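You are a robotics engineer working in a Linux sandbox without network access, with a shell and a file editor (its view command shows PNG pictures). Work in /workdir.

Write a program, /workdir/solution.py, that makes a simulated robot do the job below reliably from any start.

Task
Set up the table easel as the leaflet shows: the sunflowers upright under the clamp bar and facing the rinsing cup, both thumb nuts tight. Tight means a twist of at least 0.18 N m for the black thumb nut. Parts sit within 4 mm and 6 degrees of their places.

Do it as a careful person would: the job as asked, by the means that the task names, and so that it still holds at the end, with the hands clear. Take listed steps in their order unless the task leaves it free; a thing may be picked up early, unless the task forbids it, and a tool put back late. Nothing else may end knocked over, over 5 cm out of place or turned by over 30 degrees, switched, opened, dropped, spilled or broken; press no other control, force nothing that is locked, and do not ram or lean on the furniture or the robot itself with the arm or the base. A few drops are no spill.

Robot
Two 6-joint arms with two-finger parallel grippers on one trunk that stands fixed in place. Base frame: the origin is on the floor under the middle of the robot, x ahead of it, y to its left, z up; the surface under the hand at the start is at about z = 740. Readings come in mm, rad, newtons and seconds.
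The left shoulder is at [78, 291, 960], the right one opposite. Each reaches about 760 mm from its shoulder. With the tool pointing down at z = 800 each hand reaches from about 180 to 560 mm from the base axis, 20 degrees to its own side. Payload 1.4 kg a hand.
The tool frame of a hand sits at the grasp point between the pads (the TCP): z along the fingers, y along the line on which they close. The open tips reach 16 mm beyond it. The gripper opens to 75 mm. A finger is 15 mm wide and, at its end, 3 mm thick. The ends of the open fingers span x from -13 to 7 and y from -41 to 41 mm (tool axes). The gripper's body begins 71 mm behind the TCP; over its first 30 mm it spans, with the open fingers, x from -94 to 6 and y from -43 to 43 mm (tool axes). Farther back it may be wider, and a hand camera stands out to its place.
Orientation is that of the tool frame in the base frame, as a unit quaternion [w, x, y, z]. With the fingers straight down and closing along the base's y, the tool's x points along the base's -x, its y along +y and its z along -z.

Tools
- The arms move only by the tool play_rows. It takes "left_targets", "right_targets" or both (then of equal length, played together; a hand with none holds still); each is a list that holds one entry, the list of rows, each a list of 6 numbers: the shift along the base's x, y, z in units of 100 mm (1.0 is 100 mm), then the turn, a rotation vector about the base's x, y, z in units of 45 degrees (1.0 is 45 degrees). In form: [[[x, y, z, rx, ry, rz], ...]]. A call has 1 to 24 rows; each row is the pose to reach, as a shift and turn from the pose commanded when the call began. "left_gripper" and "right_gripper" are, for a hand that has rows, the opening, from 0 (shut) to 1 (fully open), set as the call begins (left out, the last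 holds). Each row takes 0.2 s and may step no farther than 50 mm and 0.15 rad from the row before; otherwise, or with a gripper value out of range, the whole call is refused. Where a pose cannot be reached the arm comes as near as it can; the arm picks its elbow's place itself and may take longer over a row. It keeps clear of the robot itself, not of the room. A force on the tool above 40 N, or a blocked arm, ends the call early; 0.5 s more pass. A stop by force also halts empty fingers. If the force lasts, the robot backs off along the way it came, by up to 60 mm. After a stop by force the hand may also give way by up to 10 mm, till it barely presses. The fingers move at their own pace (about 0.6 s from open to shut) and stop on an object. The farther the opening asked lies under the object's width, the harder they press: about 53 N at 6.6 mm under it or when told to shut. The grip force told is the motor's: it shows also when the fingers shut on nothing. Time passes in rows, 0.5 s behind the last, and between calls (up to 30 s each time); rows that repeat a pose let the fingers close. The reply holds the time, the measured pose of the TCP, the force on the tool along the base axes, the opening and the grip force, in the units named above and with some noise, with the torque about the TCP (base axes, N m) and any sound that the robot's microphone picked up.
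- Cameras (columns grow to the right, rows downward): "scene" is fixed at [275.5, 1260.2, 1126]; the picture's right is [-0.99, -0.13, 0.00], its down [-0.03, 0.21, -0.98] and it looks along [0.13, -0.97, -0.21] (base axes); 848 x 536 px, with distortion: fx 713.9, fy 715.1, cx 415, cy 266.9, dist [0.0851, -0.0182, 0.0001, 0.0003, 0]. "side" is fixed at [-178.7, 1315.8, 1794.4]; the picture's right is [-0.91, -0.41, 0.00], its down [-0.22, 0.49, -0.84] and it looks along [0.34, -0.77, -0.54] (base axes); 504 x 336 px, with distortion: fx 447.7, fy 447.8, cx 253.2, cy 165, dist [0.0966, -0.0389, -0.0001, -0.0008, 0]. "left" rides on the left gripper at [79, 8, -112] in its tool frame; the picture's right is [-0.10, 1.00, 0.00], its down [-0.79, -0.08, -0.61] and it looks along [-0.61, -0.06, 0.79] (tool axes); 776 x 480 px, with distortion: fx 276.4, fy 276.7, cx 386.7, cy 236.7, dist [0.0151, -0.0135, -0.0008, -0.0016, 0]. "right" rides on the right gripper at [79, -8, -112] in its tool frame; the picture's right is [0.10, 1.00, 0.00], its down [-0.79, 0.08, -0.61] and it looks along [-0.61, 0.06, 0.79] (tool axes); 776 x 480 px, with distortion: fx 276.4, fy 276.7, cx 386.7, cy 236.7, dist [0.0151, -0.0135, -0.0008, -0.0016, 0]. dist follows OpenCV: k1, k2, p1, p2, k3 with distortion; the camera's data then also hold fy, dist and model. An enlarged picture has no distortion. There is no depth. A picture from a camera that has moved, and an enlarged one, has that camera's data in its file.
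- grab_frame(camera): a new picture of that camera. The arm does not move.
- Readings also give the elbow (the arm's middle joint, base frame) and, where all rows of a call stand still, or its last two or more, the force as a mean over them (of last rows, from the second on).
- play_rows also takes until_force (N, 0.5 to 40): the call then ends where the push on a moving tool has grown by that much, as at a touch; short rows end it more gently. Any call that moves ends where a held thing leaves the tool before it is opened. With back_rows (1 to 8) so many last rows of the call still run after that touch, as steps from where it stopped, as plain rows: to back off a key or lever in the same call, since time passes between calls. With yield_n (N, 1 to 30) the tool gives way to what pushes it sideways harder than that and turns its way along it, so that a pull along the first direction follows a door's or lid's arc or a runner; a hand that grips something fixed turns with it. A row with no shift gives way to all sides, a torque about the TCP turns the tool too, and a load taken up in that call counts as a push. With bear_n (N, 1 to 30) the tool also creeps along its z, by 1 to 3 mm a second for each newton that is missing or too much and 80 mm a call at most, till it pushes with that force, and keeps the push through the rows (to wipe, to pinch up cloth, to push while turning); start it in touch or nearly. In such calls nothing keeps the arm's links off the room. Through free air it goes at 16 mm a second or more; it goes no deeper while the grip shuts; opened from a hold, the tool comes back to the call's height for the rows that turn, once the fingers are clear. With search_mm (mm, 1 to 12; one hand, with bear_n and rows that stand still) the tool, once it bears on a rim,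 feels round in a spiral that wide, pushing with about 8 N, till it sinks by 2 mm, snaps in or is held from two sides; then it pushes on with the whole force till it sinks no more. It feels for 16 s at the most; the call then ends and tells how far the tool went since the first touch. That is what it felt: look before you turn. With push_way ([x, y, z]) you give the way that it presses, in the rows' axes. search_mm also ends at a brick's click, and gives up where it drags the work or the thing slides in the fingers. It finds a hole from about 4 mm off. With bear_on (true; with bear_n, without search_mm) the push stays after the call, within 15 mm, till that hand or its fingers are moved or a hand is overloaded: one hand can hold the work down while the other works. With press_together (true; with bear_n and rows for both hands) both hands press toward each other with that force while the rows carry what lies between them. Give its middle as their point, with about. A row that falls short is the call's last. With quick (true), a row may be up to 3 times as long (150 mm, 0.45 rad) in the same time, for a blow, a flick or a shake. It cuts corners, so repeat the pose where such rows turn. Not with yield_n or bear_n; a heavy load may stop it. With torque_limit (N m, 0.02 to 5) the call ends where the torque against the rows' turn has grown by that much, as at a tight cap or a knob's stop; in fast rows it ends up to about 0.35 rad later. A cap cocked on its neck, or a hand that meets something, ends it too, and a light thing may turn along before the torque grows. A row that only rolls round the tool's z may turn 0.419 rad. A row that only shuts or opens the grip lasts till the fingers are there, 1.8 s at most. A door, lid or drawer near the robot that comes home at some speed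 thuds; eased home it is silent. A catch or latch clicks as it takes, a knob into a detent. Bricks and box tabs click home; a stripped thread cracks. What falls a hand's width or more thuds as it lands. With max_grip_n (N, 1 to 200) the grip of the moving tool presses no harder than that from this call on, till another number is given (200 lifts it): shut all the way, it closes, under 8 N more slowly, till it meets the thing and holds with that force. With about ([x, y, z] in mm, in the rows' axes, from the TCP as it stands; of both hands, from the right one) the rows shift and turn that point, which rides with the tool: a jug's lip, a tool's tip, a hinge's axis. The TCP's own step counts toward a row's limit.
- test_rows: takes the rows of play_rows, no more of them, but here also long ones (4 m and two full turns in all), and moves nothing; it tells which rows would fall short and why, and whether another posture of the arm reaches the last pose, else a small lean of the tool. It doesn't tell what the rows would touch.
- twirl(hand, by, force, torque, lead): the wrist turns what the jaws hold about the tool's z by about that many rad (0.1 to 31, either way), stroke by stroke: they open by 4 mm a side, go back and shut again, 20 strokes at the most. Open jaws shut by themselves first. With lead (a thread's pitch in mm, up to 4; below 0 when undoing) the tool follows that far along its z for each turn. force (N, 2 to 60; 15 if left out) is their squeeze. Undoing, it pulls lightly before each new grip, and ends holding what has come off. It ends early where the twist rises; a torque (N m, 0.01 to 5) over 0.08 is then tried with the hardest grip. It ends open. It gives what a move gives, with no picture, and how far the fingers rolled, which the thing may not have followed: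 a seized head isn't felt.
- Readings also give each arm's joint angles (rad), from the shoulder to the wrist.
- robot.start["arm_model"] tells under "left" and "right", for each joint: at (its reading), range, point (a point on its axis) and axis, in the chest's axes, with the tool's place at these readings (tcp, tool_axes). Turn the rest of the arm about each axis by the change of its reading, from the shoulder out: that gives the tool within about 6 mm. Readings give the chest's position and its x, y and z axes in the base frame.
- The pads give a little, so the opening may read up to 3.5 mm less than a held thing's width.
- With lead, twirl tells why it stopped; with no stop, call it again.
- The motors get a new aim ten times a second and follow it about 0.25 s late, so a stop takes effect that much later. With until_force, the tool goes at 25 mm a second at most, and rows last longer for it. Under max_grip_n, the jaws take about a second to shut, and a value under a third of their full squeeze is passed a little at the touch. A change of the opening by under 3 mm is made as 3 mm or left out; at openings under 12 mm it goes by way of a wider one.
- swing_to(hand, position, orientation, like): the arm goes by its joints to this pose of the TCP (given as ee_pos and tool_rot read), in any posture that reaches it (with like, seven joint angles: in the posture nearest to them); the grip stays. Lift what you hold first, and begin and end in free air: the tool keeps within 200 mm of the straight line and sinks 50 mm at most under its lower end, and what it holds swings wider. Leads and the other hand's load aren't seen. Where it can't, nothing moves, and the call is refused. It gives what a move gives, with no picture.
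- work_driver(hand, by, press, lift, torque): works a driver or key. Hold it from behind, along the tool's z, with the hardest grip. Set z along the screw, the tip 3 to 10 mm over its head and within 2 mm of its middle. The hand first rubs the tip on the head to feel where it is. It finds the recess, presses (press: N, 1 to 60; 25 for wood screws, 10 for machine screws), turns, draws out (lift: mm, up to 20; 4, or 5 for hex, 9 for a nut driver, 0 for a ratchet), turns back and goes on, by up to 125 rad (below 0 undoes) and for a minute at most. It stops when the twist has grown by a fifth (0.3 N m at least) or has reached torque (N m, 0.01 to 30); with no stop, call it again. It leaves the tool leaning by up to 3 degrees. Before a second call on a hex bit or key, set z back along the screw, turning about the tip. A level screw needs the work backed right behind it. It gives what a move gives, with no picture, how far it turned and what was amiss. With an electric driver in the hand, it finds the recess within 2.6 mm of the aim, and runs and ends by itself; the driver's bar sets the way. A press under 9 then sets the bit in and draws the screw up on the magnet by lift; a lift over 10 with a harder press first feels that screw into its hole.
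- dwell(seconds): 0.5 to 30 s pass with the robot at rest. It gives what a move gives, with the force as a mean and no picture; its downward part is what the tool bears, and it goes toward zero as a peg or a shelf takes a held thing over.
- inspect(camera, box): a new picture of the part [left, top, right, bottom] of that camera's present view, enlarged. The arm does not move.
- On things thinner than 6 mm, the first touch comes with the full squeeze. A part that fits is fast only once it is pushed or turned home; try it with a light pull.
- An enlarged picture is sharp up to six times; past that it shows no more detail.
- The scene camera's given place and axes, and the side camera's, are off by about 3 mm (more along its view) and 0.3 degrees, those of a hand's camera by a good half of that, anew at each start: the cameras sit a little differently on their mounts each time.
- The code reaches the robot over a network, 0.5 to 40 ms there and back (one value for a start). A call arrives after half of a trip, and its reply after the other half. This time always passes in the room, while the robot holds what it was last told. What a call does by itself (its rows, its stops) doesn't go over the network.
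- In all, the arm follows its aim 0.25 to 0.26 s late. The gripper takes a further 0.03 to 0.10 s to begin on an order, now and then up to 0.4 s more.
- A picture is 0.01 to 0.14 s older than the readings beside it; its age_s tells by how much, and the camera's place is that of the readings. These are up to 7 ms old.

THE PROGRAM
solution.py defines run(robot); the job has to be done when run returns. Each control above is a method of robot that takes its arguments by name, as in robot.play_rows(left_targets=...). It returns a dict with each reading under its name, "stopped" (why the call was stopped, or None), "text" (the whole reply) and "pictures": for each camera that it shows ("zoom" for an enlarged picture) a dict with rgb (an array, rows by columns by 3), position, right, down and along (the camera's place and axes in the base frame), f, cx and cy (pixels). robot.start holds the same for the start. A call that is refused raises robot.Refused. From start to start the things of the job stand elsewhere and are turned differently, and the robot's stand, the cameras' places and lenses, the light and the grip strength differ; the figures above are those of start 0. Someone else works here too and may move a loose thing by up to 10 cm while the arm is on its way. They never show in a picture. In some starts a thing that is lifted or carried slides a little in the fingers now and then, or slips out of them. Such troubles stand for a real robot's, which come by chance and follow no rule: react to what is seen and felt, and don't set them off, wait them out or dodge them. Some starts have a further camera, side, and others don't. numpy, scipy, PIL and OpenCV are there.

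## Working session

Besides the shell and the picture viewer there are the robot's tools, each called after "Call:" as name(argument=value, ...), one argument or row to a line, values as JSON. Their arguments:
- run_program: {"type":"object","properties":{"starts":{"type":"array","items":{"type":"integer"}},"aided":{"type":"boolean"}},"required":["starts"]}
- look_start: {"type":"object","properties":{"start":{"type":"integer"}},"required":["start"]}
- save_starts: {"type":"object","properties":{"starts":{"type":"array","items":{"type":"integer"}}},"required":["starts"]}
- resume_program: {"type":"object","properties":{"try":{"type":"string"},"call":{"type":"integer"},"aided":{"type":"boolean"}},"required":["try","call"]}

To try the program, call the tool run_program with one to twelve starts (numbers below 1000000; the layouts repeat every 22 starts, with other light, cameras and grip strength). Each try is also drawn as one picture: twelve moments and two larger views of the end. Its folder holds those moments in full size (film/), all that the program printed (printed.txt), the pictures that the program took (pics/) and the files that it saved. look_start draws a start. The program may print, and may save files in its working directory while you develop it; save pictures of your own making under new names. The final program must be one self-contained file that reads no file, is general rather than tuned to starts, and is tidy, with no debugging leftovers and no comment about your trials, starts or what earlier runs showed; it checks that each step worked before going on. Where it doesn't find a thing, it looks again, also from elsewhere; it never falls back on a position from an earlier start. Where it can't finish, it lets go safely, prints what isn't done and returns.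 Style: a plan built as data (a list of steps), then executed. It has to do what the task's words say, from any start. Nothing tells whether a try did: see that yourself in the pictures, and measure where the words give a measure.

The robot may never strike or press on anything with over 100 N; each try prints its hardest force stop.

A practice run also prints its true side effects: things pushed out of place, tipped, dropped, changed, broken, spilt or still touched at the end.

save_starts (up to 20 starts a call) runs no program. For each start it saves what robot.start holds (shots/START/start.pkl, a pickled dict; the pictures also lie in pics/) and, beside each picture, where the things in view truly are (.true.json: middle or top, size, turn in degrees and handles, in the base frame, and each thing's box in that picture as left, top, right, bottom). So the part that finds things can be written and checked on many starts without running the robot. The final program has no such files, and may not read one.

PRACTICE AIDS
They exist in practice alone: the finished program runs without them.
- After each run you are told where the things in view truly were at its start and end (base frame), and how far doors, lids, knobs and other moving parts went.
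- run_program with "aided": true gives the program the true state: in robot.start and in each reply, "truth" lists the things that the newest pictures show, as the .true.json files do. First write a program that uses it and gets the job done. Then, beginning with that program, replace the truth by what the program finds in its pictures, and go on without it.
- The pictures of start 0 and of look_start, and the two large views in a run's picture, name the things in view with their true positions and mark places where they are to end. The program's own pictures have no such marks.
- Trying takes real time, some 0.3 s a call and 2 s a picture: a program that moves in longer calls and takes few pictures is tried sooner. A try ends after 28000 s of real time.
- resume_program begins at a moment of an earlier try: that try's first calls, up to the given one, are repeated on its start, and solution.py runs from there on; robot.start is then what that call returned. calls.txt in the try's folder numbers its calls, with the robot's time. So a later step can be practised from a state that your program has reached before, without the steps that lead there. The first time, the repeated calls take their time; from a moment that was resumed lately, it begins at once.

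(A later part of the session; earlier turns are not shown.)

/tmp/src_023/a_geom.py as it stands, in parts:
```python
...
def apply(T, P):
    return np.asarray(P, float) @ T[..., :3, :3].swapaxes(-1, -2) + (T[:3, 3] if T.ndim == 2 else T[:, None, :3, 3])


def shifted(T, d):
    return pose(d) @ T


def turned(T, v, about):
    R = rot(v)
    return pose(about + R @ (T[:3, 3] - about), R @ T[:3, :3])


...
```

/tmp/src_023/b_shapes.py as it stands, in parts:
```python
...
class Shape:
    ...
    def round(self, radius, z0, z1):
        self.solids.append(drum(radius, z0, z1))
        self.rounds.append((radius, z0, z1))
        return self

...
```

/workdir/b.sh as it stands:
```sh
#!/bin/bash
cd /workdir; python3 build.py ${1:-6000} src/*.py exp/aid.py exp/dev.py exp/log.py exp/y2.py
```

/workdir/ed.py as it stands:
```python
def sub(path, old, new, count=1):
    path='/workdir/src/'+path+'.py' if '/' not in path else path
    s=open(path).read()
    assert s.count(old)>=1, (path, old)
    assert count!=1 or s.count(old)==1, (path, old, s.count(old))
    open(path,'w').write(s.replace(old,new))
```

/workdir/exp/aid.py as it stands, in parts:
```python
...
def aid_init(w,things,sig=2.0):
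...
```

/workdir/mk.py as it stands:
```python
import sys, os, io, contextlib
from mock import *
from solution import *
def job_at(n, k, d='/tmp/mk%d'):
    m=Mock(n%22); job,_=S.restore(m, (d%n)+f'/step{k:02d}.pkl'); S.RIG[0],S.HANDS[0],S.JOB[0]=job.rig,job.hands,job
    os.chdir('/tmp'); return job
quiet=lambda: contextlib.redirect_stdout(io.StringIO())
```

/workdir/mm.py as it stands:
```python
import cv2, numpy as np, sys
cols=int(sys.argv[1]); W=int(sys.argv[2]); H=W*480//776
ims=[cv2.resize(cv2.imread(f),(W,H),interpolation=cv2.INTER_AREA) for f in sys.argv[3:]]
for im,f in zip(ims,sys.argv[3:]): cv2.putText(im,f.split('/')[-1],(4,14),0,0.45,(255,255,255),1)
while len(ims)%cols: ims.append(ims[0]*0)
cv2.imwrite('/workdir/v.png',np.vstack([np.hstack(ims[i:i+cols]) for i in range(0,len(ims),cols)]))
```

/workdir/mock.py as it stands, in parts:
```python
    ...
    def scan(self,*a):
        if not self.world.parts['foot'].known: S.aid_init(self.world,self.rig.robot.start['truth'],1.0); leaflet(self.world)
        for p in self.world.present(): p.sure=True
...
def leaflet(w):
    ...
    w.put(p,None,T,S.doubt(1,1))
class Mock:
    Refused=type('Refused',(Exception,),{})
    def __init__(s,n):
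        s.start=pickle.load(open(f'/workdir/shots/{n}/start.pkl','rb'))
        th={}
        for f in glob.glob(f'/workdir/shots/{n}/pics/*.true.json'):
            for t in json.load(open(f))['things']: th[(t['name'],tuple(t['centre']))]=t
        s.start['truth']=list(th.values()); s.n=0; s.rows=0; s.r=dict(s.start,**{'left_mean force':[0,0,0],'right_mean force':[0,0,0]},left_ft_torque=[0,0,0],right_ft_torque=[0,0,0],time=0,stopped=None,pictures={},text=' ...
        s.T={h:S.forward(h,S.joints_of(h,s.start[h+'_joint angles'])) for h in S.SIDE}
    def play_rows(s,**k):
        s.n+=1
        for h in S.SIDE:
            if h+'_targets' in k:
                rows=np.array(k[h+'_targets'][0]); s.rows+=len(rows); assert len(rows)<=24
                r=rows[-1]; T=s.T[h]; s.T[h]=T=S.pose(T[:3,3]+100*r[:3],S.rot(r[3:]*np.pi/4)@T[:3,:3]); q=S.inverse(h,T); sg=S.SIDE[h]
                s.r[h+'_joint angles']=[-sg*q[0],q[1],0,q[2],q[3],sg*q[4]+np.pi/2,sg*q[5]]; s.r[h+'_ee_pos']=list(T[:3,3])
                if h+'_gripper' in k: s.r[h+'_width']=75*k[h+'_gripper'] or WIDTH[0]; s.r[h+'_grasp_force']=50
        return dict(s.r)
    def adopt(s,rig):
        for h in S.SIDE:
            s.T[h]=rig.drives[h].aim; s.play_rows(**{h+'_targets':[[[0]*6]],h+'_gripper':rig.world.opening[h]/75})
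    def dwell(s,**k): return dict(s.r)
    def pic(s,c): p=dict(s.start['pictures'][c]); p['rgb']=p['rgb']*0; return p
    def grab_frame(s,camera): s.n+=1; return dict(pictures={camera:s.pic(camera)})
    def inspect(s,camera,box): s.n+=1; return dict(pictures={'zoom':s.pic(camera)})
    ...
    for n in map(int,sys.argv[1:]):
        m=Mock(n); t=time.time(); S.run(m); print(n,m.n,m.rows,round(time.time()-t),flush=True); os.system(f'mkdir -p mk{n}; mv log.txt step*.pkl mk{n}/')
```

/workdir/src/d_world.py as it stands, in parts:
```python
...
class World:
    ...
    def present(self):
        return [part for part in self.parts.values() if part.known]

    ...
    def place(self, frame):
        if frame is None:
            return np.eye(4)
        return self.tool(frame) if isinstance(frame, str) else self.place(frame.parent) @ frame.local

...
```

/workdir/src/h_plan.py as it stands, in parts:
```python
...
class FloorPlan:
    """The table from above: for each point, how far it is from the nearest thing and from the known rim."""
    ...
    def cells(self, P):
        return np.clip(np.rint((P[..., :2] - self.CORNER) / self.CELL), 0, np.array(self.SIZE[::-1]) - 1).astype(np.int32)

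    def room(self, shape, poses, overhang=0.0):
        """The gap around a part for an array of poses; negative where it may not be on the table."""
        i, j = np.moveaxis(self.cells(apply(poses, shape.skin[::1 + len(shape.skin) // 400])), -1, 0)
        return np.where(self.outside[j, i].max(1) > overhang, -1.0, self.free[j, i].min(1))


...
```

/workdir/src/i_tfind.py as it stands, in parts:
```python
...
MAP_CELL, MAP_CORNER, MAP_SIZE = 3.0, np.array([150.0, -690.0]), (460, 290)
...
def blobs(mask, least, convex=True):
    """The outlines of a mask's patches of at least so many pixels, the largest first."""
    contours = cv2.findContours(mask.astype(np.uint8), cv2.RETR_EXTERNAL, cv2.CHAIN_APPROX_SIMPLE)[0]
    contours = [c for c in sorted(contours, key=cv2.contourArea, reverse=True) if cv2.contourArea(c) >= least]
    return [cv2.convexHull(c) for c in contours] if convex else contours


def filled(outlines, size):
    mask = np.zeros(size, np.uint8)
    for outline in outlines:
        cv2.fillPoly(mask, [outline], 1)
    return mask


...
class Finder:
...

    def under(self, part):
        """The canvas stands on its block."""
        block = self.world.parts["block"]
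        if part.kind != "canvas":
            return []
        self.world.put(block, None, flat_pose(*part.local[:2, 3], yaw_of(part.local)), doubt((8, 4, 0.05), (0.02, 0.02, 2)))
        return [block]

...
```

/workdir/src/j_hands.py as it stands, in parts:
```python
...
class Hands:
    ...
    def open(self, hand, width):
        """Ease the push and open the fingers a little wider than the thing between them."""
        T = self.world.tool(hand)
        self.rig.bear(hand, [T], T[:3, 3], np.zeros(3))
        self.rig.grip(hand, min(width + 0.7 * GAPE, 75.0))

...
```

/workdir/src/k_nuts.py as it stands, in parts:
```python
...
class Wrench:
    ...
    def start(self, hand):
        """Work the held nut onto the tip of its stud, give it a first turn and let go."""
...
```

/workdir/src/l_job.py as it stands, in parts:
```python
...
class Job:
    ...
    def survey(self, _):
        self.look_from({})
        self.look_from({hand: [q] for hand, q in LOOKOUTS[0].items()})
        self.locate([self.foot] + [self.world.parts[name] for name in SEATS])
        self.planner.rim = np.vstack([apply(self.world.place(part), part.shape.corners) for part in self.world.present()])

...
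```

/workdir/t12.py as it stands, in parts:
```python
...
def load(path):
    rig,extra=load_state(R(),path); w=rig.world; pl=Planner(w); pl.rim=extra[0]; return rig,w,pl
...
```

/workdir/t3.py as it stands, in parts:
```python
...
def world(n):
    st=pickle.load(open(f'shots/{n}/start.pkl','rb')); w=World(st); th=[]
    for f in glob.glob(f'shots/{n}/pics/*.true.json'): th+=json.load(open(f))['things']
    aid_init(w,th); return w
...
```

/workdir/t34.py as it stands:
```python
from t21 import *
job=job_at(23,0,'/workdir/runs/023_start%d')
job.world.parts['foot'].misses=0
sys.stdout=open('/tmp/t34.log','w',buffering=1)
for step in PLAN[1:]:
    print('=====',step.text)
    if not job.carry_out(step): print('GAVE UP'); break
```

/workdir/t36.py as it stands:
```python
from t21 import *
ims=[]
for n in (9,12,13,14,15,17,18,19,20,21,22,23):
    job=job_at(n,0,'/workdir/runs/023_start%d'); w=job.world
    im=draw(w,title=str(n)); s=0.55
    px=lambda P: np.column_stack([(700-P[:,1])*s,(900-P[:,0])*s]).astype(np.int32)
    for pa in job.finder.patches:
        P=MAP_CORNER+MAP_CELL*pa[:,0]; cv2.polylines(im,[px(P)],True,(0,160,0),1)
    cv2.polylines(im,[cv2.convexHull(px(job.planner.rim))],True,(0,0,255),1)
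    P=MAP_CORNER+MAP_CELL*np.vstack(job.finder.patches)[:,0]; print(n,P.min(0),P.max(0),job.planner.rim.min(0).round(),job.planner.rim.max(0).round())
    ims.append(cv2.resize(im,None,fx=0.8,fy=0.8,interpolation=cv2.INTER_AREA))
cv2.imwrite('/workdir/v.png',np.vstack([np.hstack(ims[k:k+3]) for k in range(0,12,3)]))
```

View /workdir/v.png

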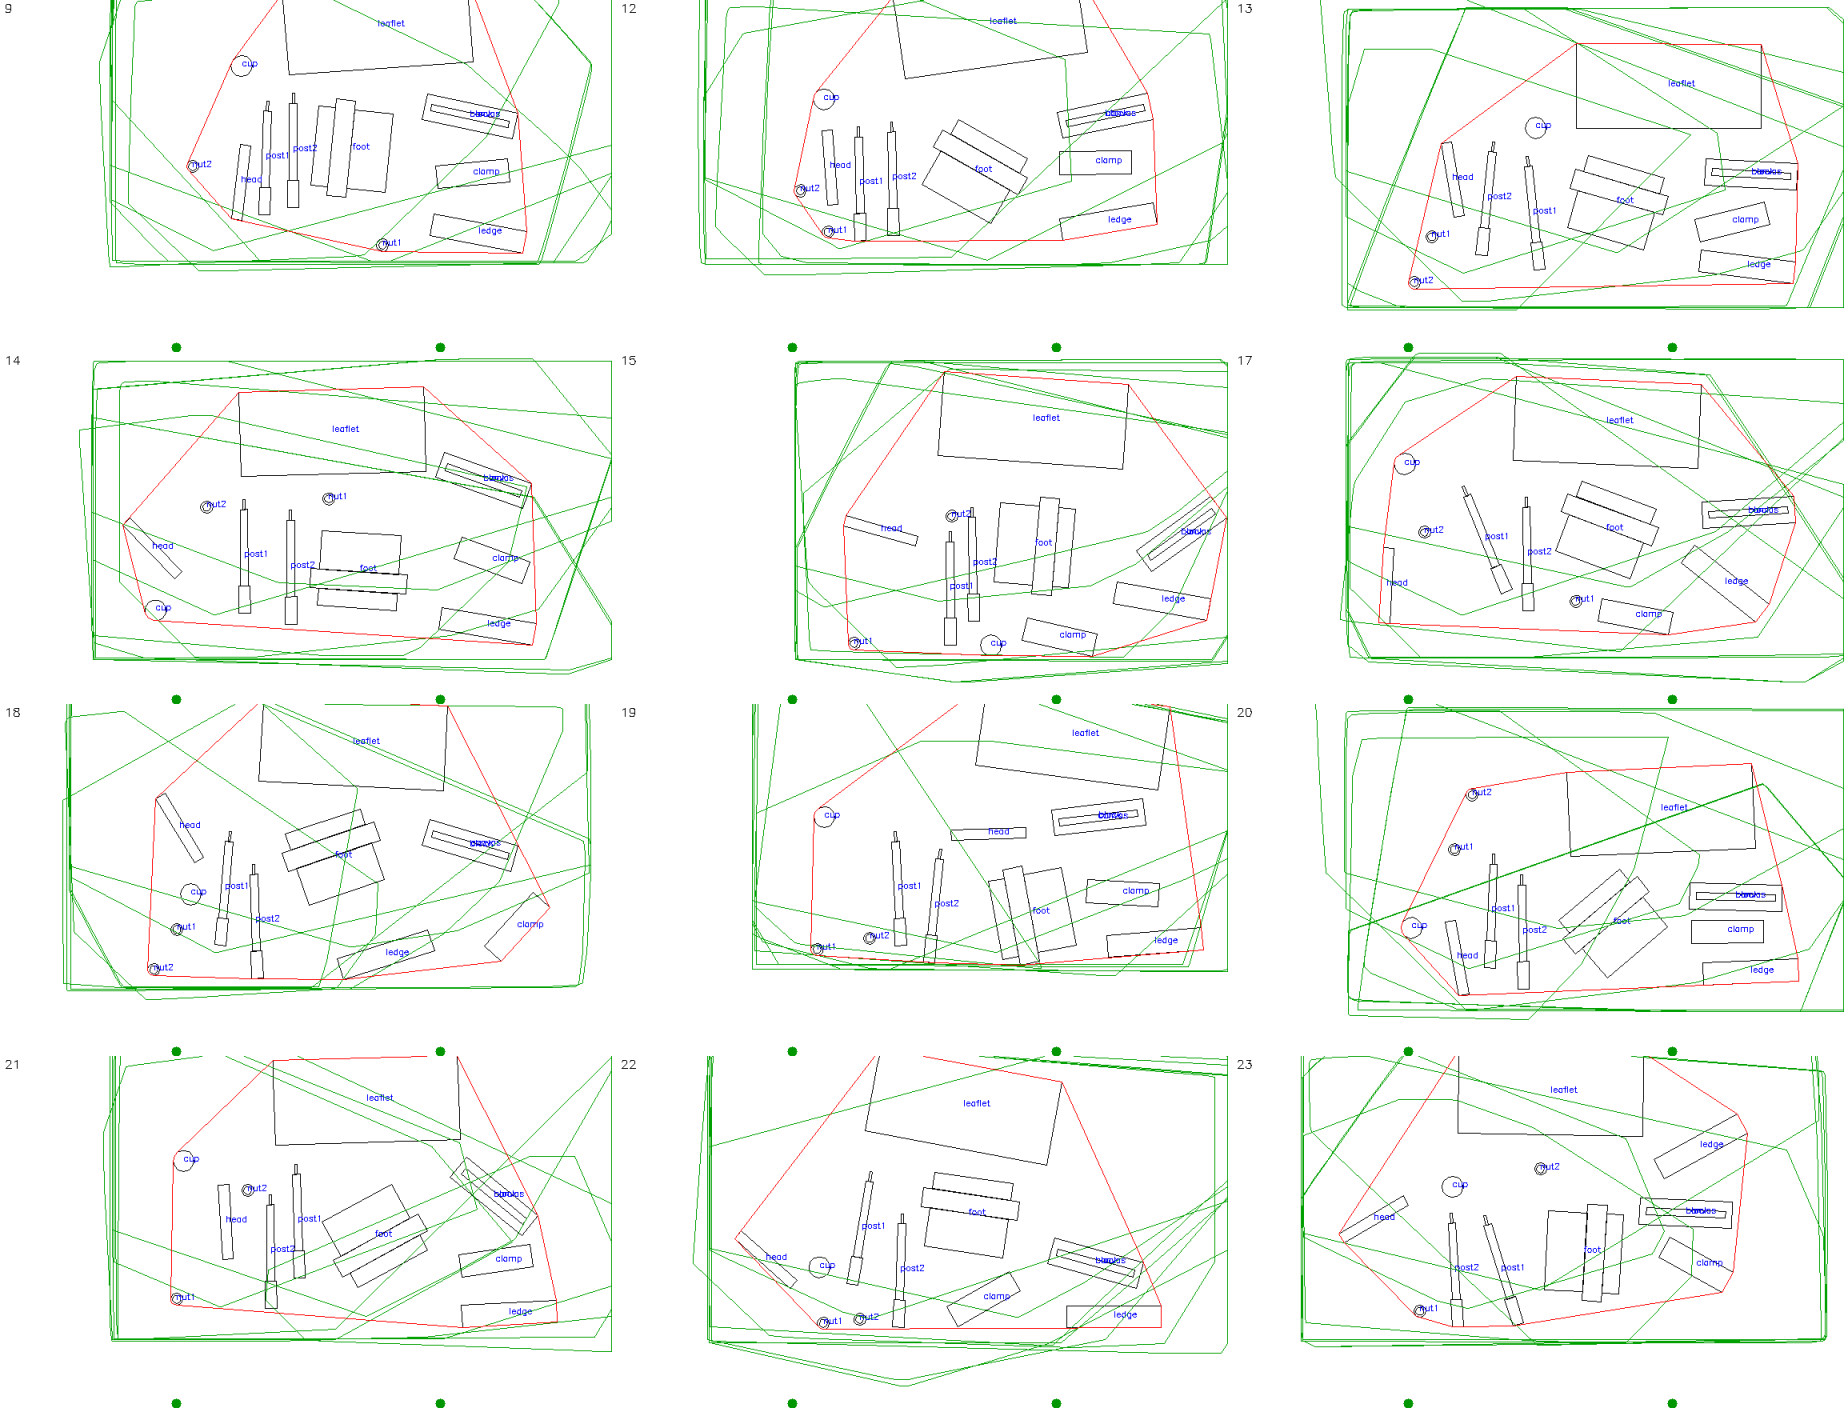

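```bash
cd /workdir && cat > /tmp/e5.py <<'EOF'
from ed import sub
sub('i_tfind','''    def under(self, part):''','''    def rim(self):
        """Points on the table: where things stand, and well within the bare patch on which three pictures agree."""
        votes = sum((filled([patch], MAP_SIZE) for patch in self.patches), np.zeros(MAP_SIZE))
        inner = blobs(cv2.erode((votes > 2).astype(np.uint8), np.ones((15, 15), np.uint8)), 1500)[:1]
        return np.vstack([apply(self.world.place(part), part.shape.corners)[:, :2] for part in self.world.present()]
                         + [MAP_CORNER + MAP_CELL * cells[:, 0] for cells in inner])

    def under(self, part):''')
sub('l_job',"np.vstack([apply(self.world.place(part), part.shape.corners) for part in self.world.present()])","self.finder.rim()")
sub('/workdir/mock.py',"S.aid_init(self.world,self.rig.robot.start['truth'],1.0); leaflet(self.world)","""S.aid_init(self.world,self.rig.robot.start['truth'],1.0); leaflet(self.world); jitter(self.world); P=self.rim(); lo,hi=P.min(0)-(25,60),P.max(0)+(25,60); self.patches=[np.rint((np.array([[lo],[(lo[0],hi[1])],[hi],[(hi[0],lo[1])]])-S.MAP_CORNER)/S.MAP_CELL).astype(np.int32)]*3""")
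sub('/workdir/mock.py',"class Mock:","""JIT=[None]
def jitter(w):
    if JIT[0] is None: return
    rng=np.random.default_rng(JIT[0]); shift=np.r_[rng.normal(0,5,2),0]
    for p in w.present(): p.local=S.shifted(p.local,shift)
    for name in rng.choice(list(S.SEATS)+['foot'],2,replace=False):
        if name=='canvas': continue
        p=w.parts[name]; P=np.vstack([S.apply(q.local,q.shape.corners) for q in w.present()])
        plan=S.FloorPlan({q:w.place(q) for q in w.present() if q is not p},P)
        for k in range(100):
            a=rng.uniform(0,7); m=S.apply(p.local,p.shape.middle); T=S.shifted(S.turned(p.local,S.EZ*rng.normal(0,0.15),m),rng.uniform(30,100)*np.array([np.cos(a),np.sin(a),0]))
            if plan.room(p.shape,T[None],15)[0]>10 and np.hypot(*(S.apply(T,p.shape.middle)[:2]))<820: print('MOVED',name,(T-p.local)[:2,3].round()); p.local=T; break
class Mock:""")
sub('/workdir/mock.py',"m=Mock(n); t=time.time()","JIT[0]=n if n>=22 else None; m=Mock(n%22); t=time.time()")
EOF
python3 /tmp/e5.py && ./b.sh 11000 && sed -i "s/^job.world.parts\['foot'\].misses=0/job.planner.rim=job.finder.rim()/" t34.py && export OMP_NUM_THREADS=1 OPENBLAS_NUM_THREADS=1; timeout 400 python3 t34.py; grep -E "EARLY|SITE|GAVE|BUG|grasp|put_down|haul" /tmp/t34.log | cut -c1-200; sed -i 's/job.planner.rim)\]/job.finder.rim())]/; /MAP_CORNER+MAP_CELL\*np.vstack/d' t36.py; timeout 100 python3 t36.py
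```

```text
[21 16s 25r] SITE ([ 452. -124.  740.] 177) -> ([ 452. -124.  740.] 177) score -14.6 evals 36 post1:-0.8 post2:-0.6 ledge:-8.5 canvas:-0.8 clamp:-0.4 head:-1.5 nut1:-0.9 nut2:-0.9 cup:-0.1
[21 16s 39r] SITE ([ 452. -124.  740.] 177) -> ([ 452. -124.  740.] 177) score -13.3 evals 7 ledge:-8.5 canvas:-0.8 clamp:-0.4 head:-1.5 nut1:-0.9 nut2:-0.9 cup:-0.1
   EARLY ledge Carry -> -5.4
[21 16s 40r] grasp ledge <right pad [-96. -11.  15.] z [ 0.5  0.  -0.9] tilt 0 s -3.2>
[27 0s 40r] put_down right ([ 289. -422.  740.] 99)
[40 0s 49r] SITE ([ 452. -124.  740.] 177) -> ([ 452. -124.  740.] 177) score -6.4 evals 7 ledge:-1.6 canvas:-0.9 clamp:-0.4 head:-1.5 nut1:-0.9 nut2:-0.9 cup:-0.1
[40 0s 49r] grasp post1 <left pad [ 0. -6. 80.] z [ 0.   0.9 -0.3] tilt 0 s -0.8>
[63 0s 50r] grasp post2 <left pad [ 0. -6. 80.] z [ 0.   0.9 -0.3] tilt 0 s -0.6>
[85 0s 58r] SITE ([ 452. -124.  740.] 177) -> ([ 452. -124.  740.] 177) score -6.4 evals 7 ledge:-1.6 canvas:-0.9 clamp:-0.4 head:-1.5 nut1:-0.9 nut2:-0.9 cup:-0.1
[85 0s 58r] grasp ledge <right pad [ 96. -11.  15.] z [-0.6  0.  -0.8] tilt 0 s -1.6>
[126 0s 60r] grasp canvas <right pad [  0.   0. 118.] z [-0.3  0.  -0.9] tilt 7 s -0.9>
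[148 0s 64r] grasp clamp <right pad [  0. -12.  14.] z [-0.5  0.  -0.9] tilt 0 s -0.4>
[179 0s 66r] grasp head <left pad [72. -0. 14.] z [-0.7  0.  -0.7] tilt 0 s -1.5>
[201 0s 67r] grasp nut1 <right pad [ 0.  0. 14.] z [ 0.2  0.7 -0.7] tilt 0 s -0.9>
[368 0s 70r] grasp nut2 <left pad [ 0. -0. 14.] z [ 0.6 -0.4 -0.7] tilt 0 s -0.9>
[513 0s 73r] grasp cup <left pad [ 0.  0. 35.] z [ 0.6  0.  -0.8] tilt 0 s -0.1>
```

View /workdir/v.png

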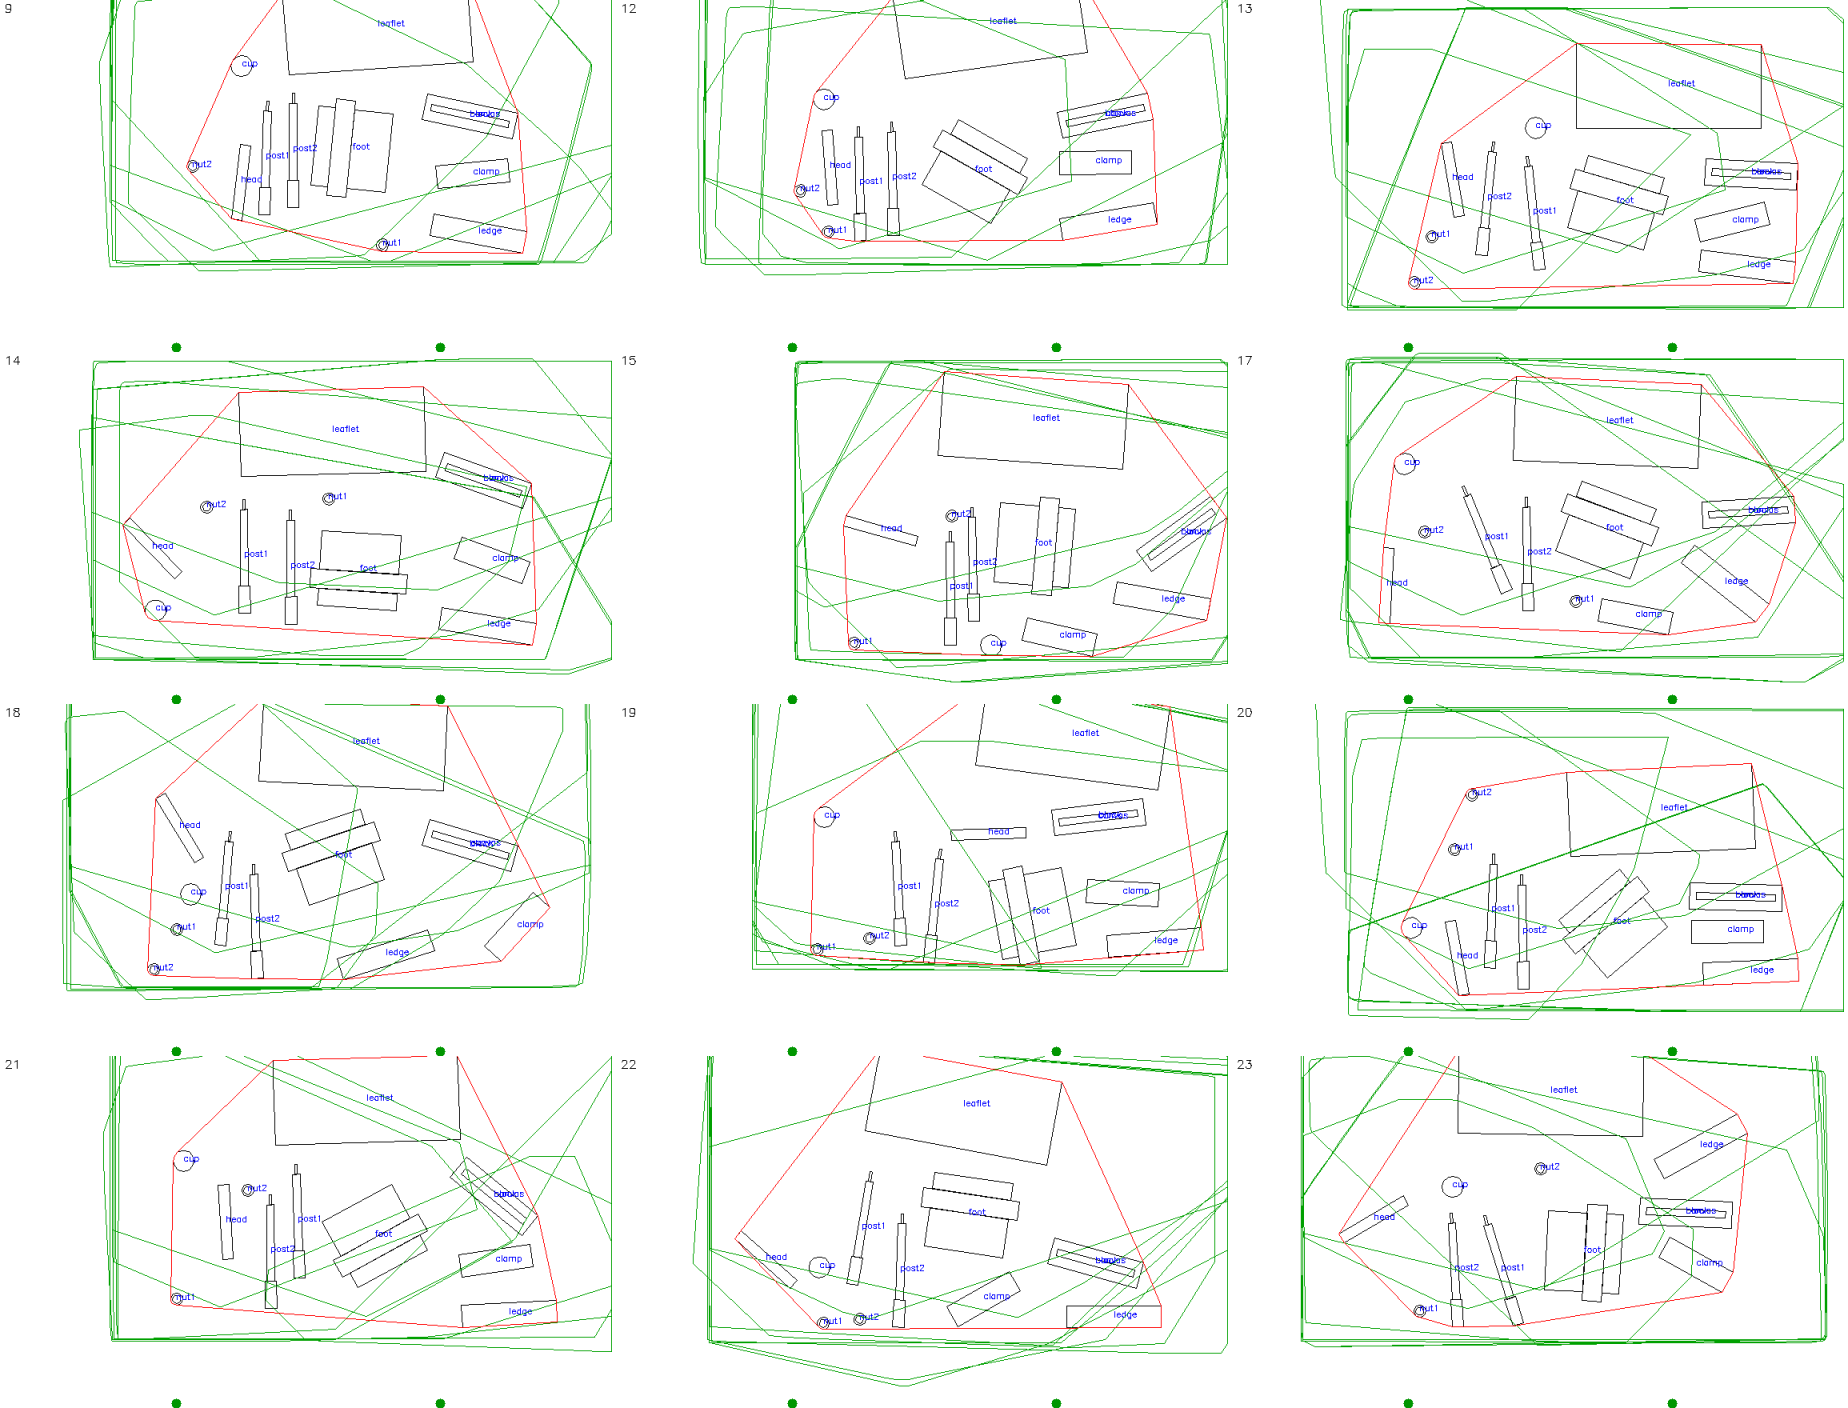

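```bash
cd /workdir && cat > t36.py <<'EOF'
from t21 import *
for n in (9,12,13,14,15,17,18,19,20,21,22,23):
    job=job_at(n,0,'/workdir/runs/023_start%d'); w=job.world
    E=np.array([[*(MAP_CORNER+MAP_CELL*pa[:,0]).min(0),*(MAP_CORNER+MAP_CELL*pa[:,0]).max(0)] for pa in job.finder.patches])
    R=job.finder.rim(); print(n,len(E),'front',np.sort(E[:,0]),'left',np.sort(E[:,3])[::-1][:5],'rim',R.min(0).round(),R.max(0).round())
EOF
timeout 100 python3 t36.py; (export OMP_NUM_THREADS=1 OPENBLAS_NUM_THREADS=1; nohup timeout 5000 python3 mock.py $(seq 0 21) > /tmp/mock_all.txt 2>&1 &) ; sleep 1
```

```text
9 8 front [285. 294. 300. 303. 306. 306. 306. 330.] left [474. 450. 450. 447. 447.] rim [ 324. -690.] [963. 429.]
12 8 front [276. 297. 297. 300. 300. 309. 312. 336.] left [513. 501. 501. 498. 498.] rim [ 318. -690.] [971. 480.]
13 8 front [195. 198. 201. 201. 201. 216. 279. 327.] left [501. 450. 441. 441. 438.] rim [ 222. -690.] [861. 420.]
14 8 front [168. 177. 201. 201. 207. 210. 303. 360.] left [519. 492. 492. 489. 489.] rim [ 222. -690.] [858. 471.]
15 8 front [150. 150. 183. 198. 201. 207. 321. 333.] left [294. 294. 294. 294. 291.] rim [ 207. -690.] [858. 273.]
17 8 front [150. 150. 204. 204. 207. 219. 303. 366.] left [453. 441. 441. 441. 441.] rim [ 225. -690.] [867. 420.]
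18 8 front [228. 249. 252. 252. 255. 258. 336. 348.] left [558. 552. 549. 543. 543.] rim [ 273. -618.] [916. 522.]
19 8 front [282. 291. 294. 297. 300. 303. 309. 336.] left [390. 390. 390. 390. 390.] rim [ 307. -690.] [969. 369.]
20 8 front [183. 201. 201. 201. 204. 204. 300. 390.] left [510. 444. 441. 438. 435.] rim [ 222. -690.] [867. 420.]
21 8 front [228. 252. 255. 255. 255. 258. 309. 330.] left [465. 450. 444. 444. 441.] rim [ 276. -690.] [918. 423.]
22 8 front [150. 165. 225. 237. 243. 249. 303. 306.] left [525. 492. 489. 489. 489.] rim [ 255. -690.] [919. 468.]
23 8 front [240. 240. 243. 249. 249. 255. 327. 369.] left [543. 543. 543. 543. 540.] rim [ 270. -627.] [916. 522.]
```

```bash
cd /workdir && python3 - <<'EOF'
import json,glob,collections
c=collections.Counter()
for f in glob.glob('shots/*/pics/*.true.json'):
    for t in json.load(open(f))['things']: c[t['name']]+=1
print(c)
EOF
ls shots/*/pics/*side.png | wc -l; python3 mm.py 4 480 $(for n in $(seq 0 21); do ls shots/$n/pics/*scene.png; done | head -16)
```

```text
Counter({'easel upright': 176, 'black thumb nut': 176, 'easel foot': 88, 'easel ledge': 88, 'sunflower canvas': 88, 'dark clamp bar': 88, 'easel head bar': 88, 'rinsing cup': 88, 'canvas block': 52, 'black rim ring': 36, 'leaflet': 20})
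22
```

View /workdir/v.png

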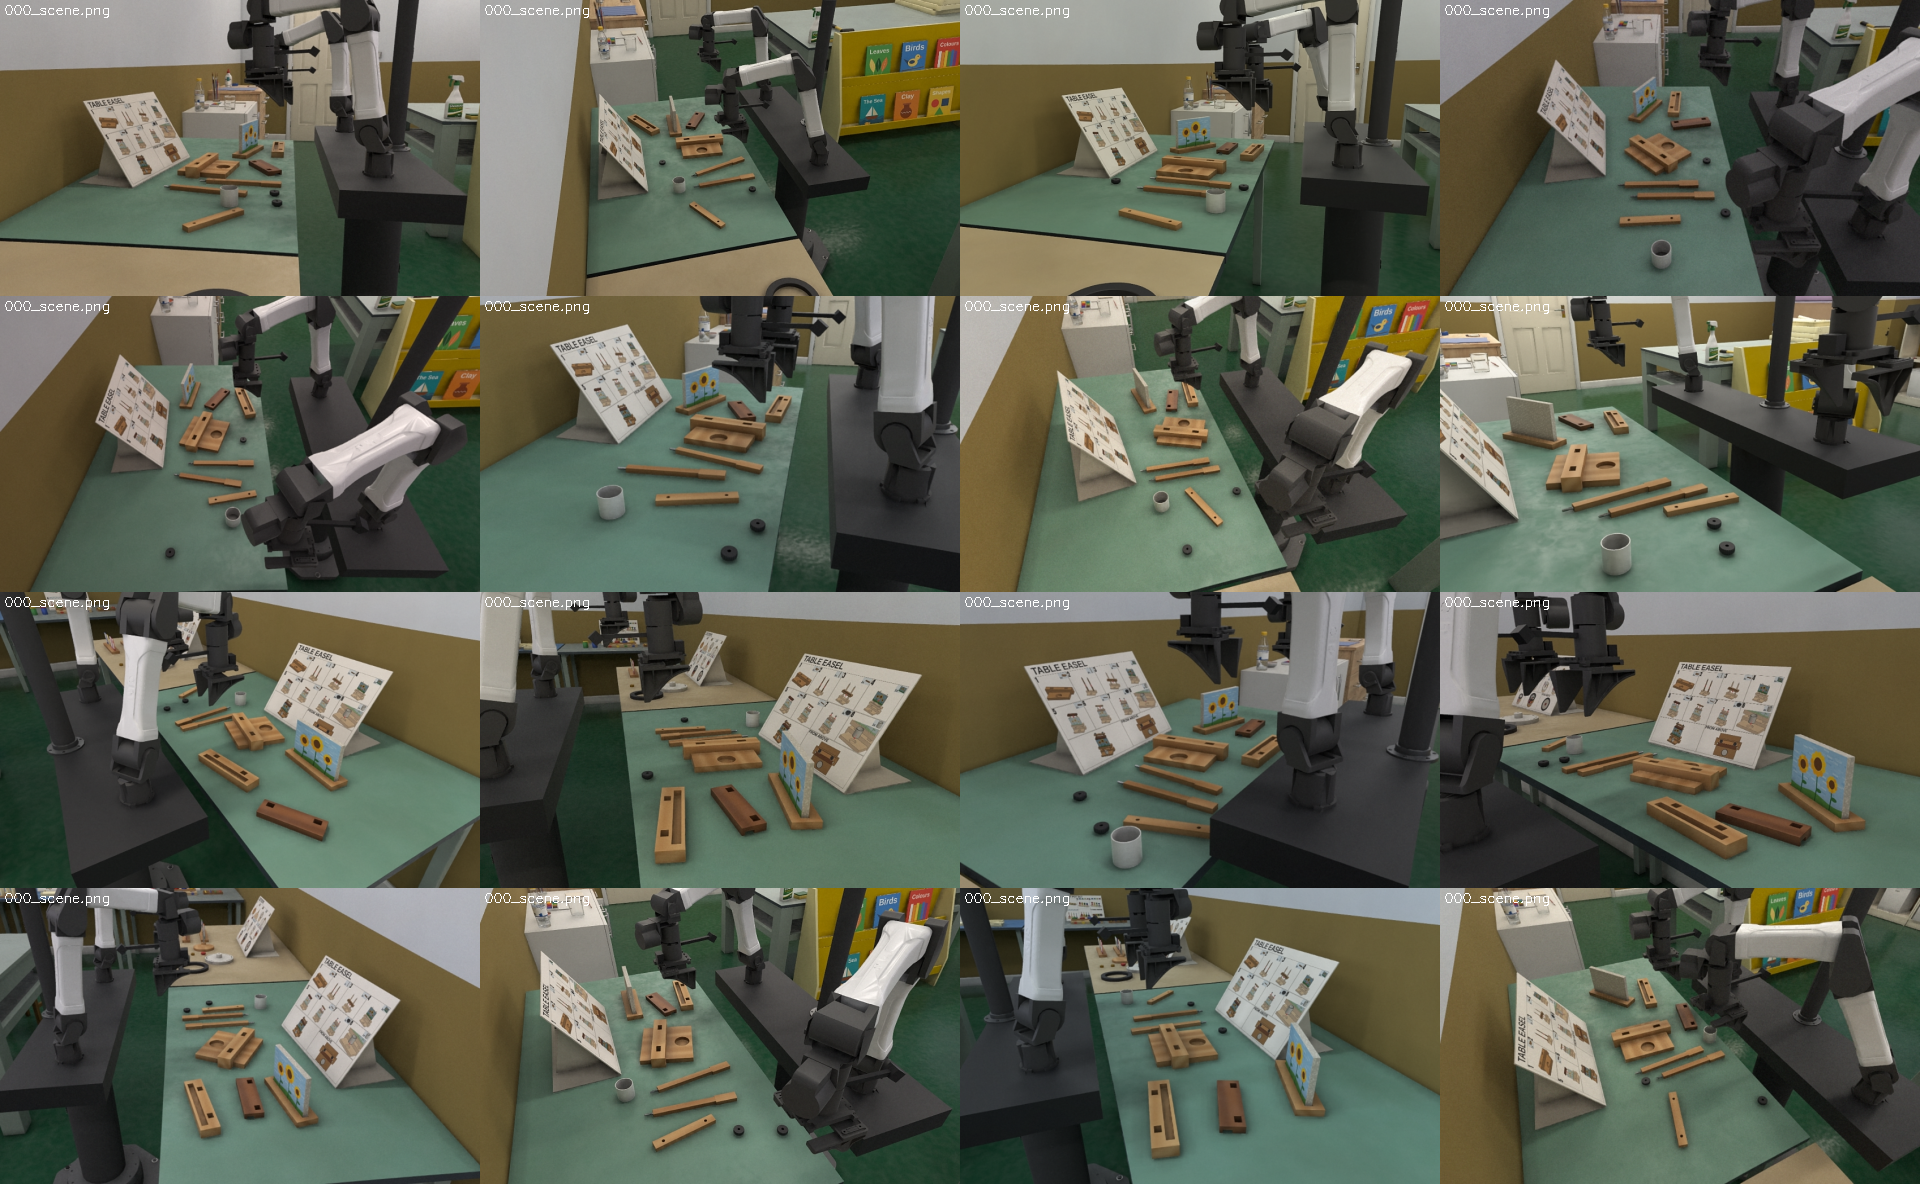

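```bash
cd /workdir && cat src/a_geom.py && sed -n 136,205p src/b_shapes.py && cat build.py
```

```text
import copy
import math
from collections import namedtuple

import cv2
import numpy as np
from scipy.ndimage import maximum_filter1d
from scipy.spatial import ConvexHull
from scipy.spatial.transform import Rotation

# ---------------------------------------------------------------- geometry

EX, EY, EZ = np.eye(3)
DEG = math.pi / 180
TABLE = 740.0


def unit(v):
    v = np.asarray(v, float)
    return v / np.linalg.norm(v, axis=-1, keepdims=True)


def wrap(a):
    return (a + math.pi) % (2 * math.pi) - math.pi


def rot(v):
    return cv2.Rodrigues(np.asarray(v, float))[0]


def rotvec(R):
    return Rotation.from_matrix(R).as_rotvec()


def skew(v):
    return np.cross(np.eye(3), v)


def pose(p=(0, 0, 0), R=None):
    T = np.eye(4)
    T[:3, 3] = p
    if R is not None:
        T[:3, :3] = R
    return T


def flat_pose(x, y, yaw, z=TABLE):
    return pose((x, y, z), rot(EZ * yaw))


def inv(T):
    return pose(-T[:3, :3].T @ T[:3, 3], T[:3, :3].T)


def apply(T, P):
    return np.asarray(P, float) @ T[..., :3, :3].swapaxes(-1, -2) + (T[:3, 3] if T.ndim == 2 else T[:, None, :3, 3])


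def shifted(T, d):
    return pose(d) @ T


def turned(T, v, about):
    R = rot(v)
    return pose(about + R @ (T[:3, 3] - about), R @ T[:3, :3])


def levelled(T):
    """A pose with its most upright axis set exactly upright."""
    axis = T[:3, np.abs(T[2, :3]).argmax()]
    return turned(T, np.cross(axis * np.sign(axis[2]), EZ), T[:3, 3])


def yaw_of(T):
    return math.atan2(T[1, 0], T[0, 0])


def gap(A, B):
    """Shift and turn (base axes) that lead from pose A to pose B."""
    return B[:3, 3] - A[:3, 3], rotvec(B[:3, :3] @ A[:3, :3].T)


def between(A, B, s):
    d, r = gap(A, B)
    return pose(A[:3, 3] + s * d, rot(s * r) @ A[:3, :3])


def tool_axes(heading, lean):
    """Fingers down, leaning by `lean` so that they point toward `heading`; the camera trails."""
    return rot(EZ * heading) @ rot(-EY * lean) @ np.diag([-1.0, 1.0, -1.0])


# ---------------------------------------------------------------- kinematics

SIDE = {"left": 1.0, "right": -1.0}
OTHER = {"left": "right", "right": "left"}
UPPER, FORE, FORE_RISE, WRIST, HAND = 264.0, 245.0, 60.0, 74.0, np.array([44.0, 0.0, 166.3])
FLIP = np.diag([-1.0, 1.0, -1.0])
Q_LOW = np.array([-2.5, -1.536, 0.035, -1.536, -1.536, -2.059])
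Q_HIGH = np.array([2.5, 2.059, 3.054, 1.536, 1.536, 2.059])


def arm_base(hand):
    return np.array([60.0, 300.0 * SIDE[hand], 960.0])


def joints_of(hand, reading):
    """The seven joint readings as six angles that turn the same way on both arms."""
    s = SIDE[hand]
    r = reading
    return np.array([-s * r[0], r[1], r[3], r[4], s * (r[5] - math.pi / 2), s * r[6]])


def chain(hand, q):
    """Points and axes of the six joints, and the tool's pose, for one posture or an array of them."""
    q = np.asarray(q, float)
    angles = np.stack([q[..., 0], q[..., 1], q[..., 1] + q[..., 2] - math.pi / 2,
                       q[..., 1:4].sum(-1) - math.pi, q[..., 4], q[..., 5]])[..., None]
    c, s = np.cos(angles), np.sin(angles)
    out, side = c[0] * EX + s[0] * EY, c[0] * EY - s[0] * EX
    p1 = arm_base(hand) + 0 * out
    p2 = p1 + 20.0 * out
    p3 = p2 + UPPER * (s[1] * out + c[1] * EZ)
    p4 = p3 + FORE * (c[2] * out - s[2] * EZ) + FORE_RISE * (s[2] * out + c[2] * EZ)
    wx, wz = c[3] * out - s[3] * EZ, s[3] * out + c[3] * EZ
    p5 = p4 - WRIST * wz
    by, bz = c[4] * side + s[4] * wz, c[4] * wz - s[4] * side
    T = np.zeros(q.shape[:-1] + (4, 4))
    T[..., :3, :3] = np.stack([-c[5] * wx - s[5] * by, c[5] * by - s[5] * wx, -bz], -1)
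    T[..., :3, 3], T[..., 3, 3] = p5 + T[..., :3, :3] @ HAND, 1.0
    return np.stack([p1, p2, p3, p4, p5, p5], -2), np.stack([EZ + 0 * out, side, side, side, wx, bz], -2), T


def forward(hand, q):
    return chain(hand, q)[2]


def inverse(hand, T):
    """Joint angles (elbow up) for one tool pose or an array of them; out of reach the elbow is straight."""
    R = T[..., :3, :3]
    w = T[..., :3, 3] - R @ HAND - arm_base(hand)
    a = np.arctan2(w[..., 1], w[..., 0])
    ca, sa, M = np.cos(a)[..., None], np.sin(a)[..., None], R @ FLIP
    m0, m1 = ca * M[..., 0, :] + sa * M[..., 1, :], ca * M[..., 1, :] - sa * M[..., 0, :]
    pitch = np.arctan2(m0[..., 2], M[..., 2, 2])
    r = np.hypot(w[..., 0], w[..., 1]) - 20.0 + WRIST * np.sin(pitch)
    h = w[..., 2] + WRIST * np.cos(pitch)
    fore = math.hypot(FORE, FORE_RISE)
    k = np.clip((r * r + h * h - UPPER ** 2 - fore ** 2) / (2 * UPPER * fore), -1, 1)
    bend = np.arccos(k)
    q2 = np.arctan2(r, h) - np.arctan2(fore * np.sin(bend), UPPER + fore * k)
    q3 = bend + math.atan2(FORE_RISE, FORE)
    return np.stack([a, q2, q3, wrap(pitch + math.pi - q2 - q3), np.arcsin(np.clip(-m1[..., 2], -1, 1)),
                     np.arctan2(m1[..., 0], m1[..., 1])], -1)


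def slack(q):
    """How far (rad) a posture is from its nearest limit, a straight elbow or a folded wrist."""
    limits = np.minimum(q - Q_LOW, Q_HIGH - q).min(-1)
    return np.minimum(limits, np.minimum((q[..., 2] - 0.42) * 0.5, (1.4 - np.abs(q[..., 4])) * 0.7))
# The frames of the foot and the bars sit midway between the two posts, with the easel's front toward -y.
POST_X, BEAM_TOP, PLATE_TOP, RECESS_Y = 60.0, 40.0, 18.0, -75.0
SHOULDER, POST_TOP, STUD_TOP = 62.0, 236.0, 258.6
GROOVE_Y = -21.0
MORTISE, LEDGE_GROOVE, CLAMP_GROOVE, RECESS = 36.0, 14.8, 7.0, 12.0


def build_shapes():
    foot = Shape(np.inf).box((-110, -22, 0), (110, 22, BEAM_TOP)).ring(0, RECESS_Y, PLATE_TOP, 25.0)
    foot.box((-90, -110, 0), (90, -22, PLATE_TOP), (1, 1)).box((-90, 22, 0), (90, 60, PLATE_TOP), (1, 0))
    post = Shape(POST_TOP + 0.1).box((-13, -7, 0), (13, 7, SHOULDER), (2, 1)).box((-9, -7, SHOULDER), (9, 7, POST_TOP), (2, 0))
    post.round(2.7, POST_TOP, STUD_TOP).ring(0, 0, STUD_TOP, 2.5, 1, OUTER)
    ledge = Shape(np.inf).box((-108, -36, 0), (108, 14, 26)).slot(0, GROOVE_Y, 26, 184.2, 16.6)
    clamp = Shape(np.inf).box((-82, -38, 0), (82, 14, 18))
    head = Shape(np.inf).box((-85, -12, 0), (85, 12, 14))
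    for s in (-1, 1):
        foot.slot(s * POST_X, 0, BEAM_TOP, 26.8, 14.6)
        ledge.slot(s * POST_X, 0, 26, 19.1, 14.8).slot(s * POST_X, 0, 0, 19.1, 14.8, -1)
        clamp.slot(s * POST_X, 0, 18, 19.1, 14.9).slot(s * POST_X, 0, 0, 19.1, 14.9, -1)
        head.ring(s * POST_X, 0, 14, 3.8).ring(s * POST_X, 0, 0, 3.8, -1)
        post.line((13 * s, -7, SHOULDER), (13 * s, 7, SHOULDER), EZ, s * EX, OUTER)
    cup = Shape().round(24, 0, 50).ring(0, 0, 50, 24, 1, OUTER).ring(0, 0, 0.3, 24, -1, OUTER).ring(0, 0, 50, 22.4)
    nut = Shape().round(13.8, 5, 13).ring(0, 0, 14, 13.2, 1, OUTER).ring(0, 0, 4.2, 13.2, -1, OUTER)
    nut.ring(0, 0, 14, 2.8).solids.append(drum(9, 0, 5))
    leaflet = Shape()
    leaflet.solids.append(Solid([[x, y, z] for x in (-210, 210) for y, z in ((0, 0), (152, 264), (192, 0))]))
    up, face = unit([0, 152, 262]), unit([0, -262, 152])
    for s in (-1, 1):
        leaflet.line((210 * s, 0, 2), (210 * s, 152, 264), face, s * EX, OUTER)
    leaflet.line((-210, 0, 2), (210, 0, 2), face, -up, OUTER)
    leaflet.line((-210, 152, 264), (210, 152, 264), face, up, OUTER)
    shapes = dict(foot=foot, post=post, ledge=ledge, clamp=clamp, head=head, cup=cup, nut=nut, leaflet=leaflet,
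                  canvas=Shape().box((-90, -7.5, 0), (90, 7.5, 130)),
                  block=Shape(np.inf).box((-105, -30, 0), (105, 30, 18)))
    return {kind: shape.done() for kind, shape in shapes.items()}


SHAPES = build_shapes()

# ---------------------------------------------------------------- the robot's own shape

FINGER = [(-9, 0, 16), (7, 0, 16), (-9, 3.5, 16), (7, 3.5, 16), (7, 11, -25), (7, 25, -58), (7, 25, -71),
          (7, 0, -71), (-94, 0, -71), (-94, 12, -71), (-94, 0, -63), (-94, 12, -63)]
FINGERS = {s: Solid(np.array(FINGER) * (1, s, 1)) for s in (-1, 1)}
FINGER_SKIN = FINGERS[1].skin(9.0)
PALM = [cuboid((-94, -46, -101), (6, 46, -71)), drum(33, -225, -101, x=-44), cuboid((-20, -12, -130), (80, 12, -114)),
        cuboid((72, -20, -140), (104, 20, -108))]
PALM_SKIN = np.vstack([s.skin(18.0) for s in PALM])
PALM_BALLS = np.array([(-20, 0, -85, 55), (-68, 0, -85, 55), (-44, 0, -135, 38), (-44, 0, -195, 40), (30, 0, -122, 22),
                       (60, 0, -122, 20), (88, 0, -124, 24), (-35, 0, -50, 48), (-5, 0, -10, 32)], float)
BALL = Solid(unit([(i, j, k) for i in (-1, 0, 1) for j in (-1, 0, 1) for k in (-1, 0, 1) if i or j or k]))
CHEST = cuboid((-90, -440, 780), (168, 440, 862))
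TRUNK = [CHEST, drum(55, 860, 1800), drum(50, 860, 970, 60, 300), drum(50, 860, 970, 60, -300)]
SURROUNDINGS = [cuboid((150, 690, 700), (1200, 1200, 1020)), cuboid((150, -1300, 700), (1200, -800, 1100))]


def hand_skin(opening):
    side = FINGER_SKIN + (0, opening / 2, 0)
    return np.vstack([side, side * (1, -1, 1), PALM_SKIN])


def arm_balls(points, axes):
    """Centres and radii of balls that cover the links from the shoulder to the wrist."""
    p2, p3, p4, p5 = (points[..., k, :] for k in (1, 2, 3, 4))
    fore = unit(p4 - p3)
    lift = np.cross(fore, axes[..., 1, :])
    centres = [p2 + s * (p3 - p2) for s in (0.0, 0.2, 0.4, 0.6, 0.8, 1.0)]
    centres += [p3 + s * (p4 - p3) + 55 * (1 - s) * lift for s in (0.15, 0.32, 0.49, 0.66, 0.83, 1.0)]
    centres += [p5, p5 + 62 * axes[..., 4, :]]
    return np.stack(centres, -2), np.array([46.0] * 6 + [40.0] * 6 + [38.0, 46.0])
import sys, glob
def build(parts, limit, out='/workdir/solution.py'):
    txt=''
    for p in parts:
        txt+=open(p).read().rstrip('\n')+'\n\n\n'
    if limit: txt+=f'LIMIT_S = {limit}\n'+open('/workdir/exp/watchdog.py').read()
    open(out,'w').write(txt.rstrip('\n')+'\n')
    compile(txt,out,'exec')
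if __name__=='__main__':
    build(sys.argv[2:], int(sys.argv[1]))
```

```bash
sleep 560; cat /tmp/mock_all.txt
```

```text
done | 0 setbacks []
0 585 2959 65
done | 0 setbacks []
1 572 2972 132
done | 0 setbacks []
2 547 2603 59
done | 0 setbacks []
3 573 2757 58
done | 0 setbacks []
4 592 3048 56
done | 0 setbacks []
5 551 2729 83
done | 0 setbacks []
6 587 2932 75
```

```bash
sleep 575; cat /tmp/mock_all.txt | paste - - | tail -n +8
```

```text
done | 0 setbacks []	7 541 2771 85
done | 0 setbacks []	8 504 2613 71
done | 0 setbacks []	9 545 2822 79
GAVE UP: tighten the first thumb nut | 8 setbacks ['tighten the first thumb nut: found no way to take the nut to its place', 'tighten the first thumb nut: found no way to take the nut to its place']	10 242 1048 161
done | 0 setbacks []	11 557 2807 54
done | 0 setbacks []	12 588 2946 89
done | 0 setbacks []	13 524 2721 58
```

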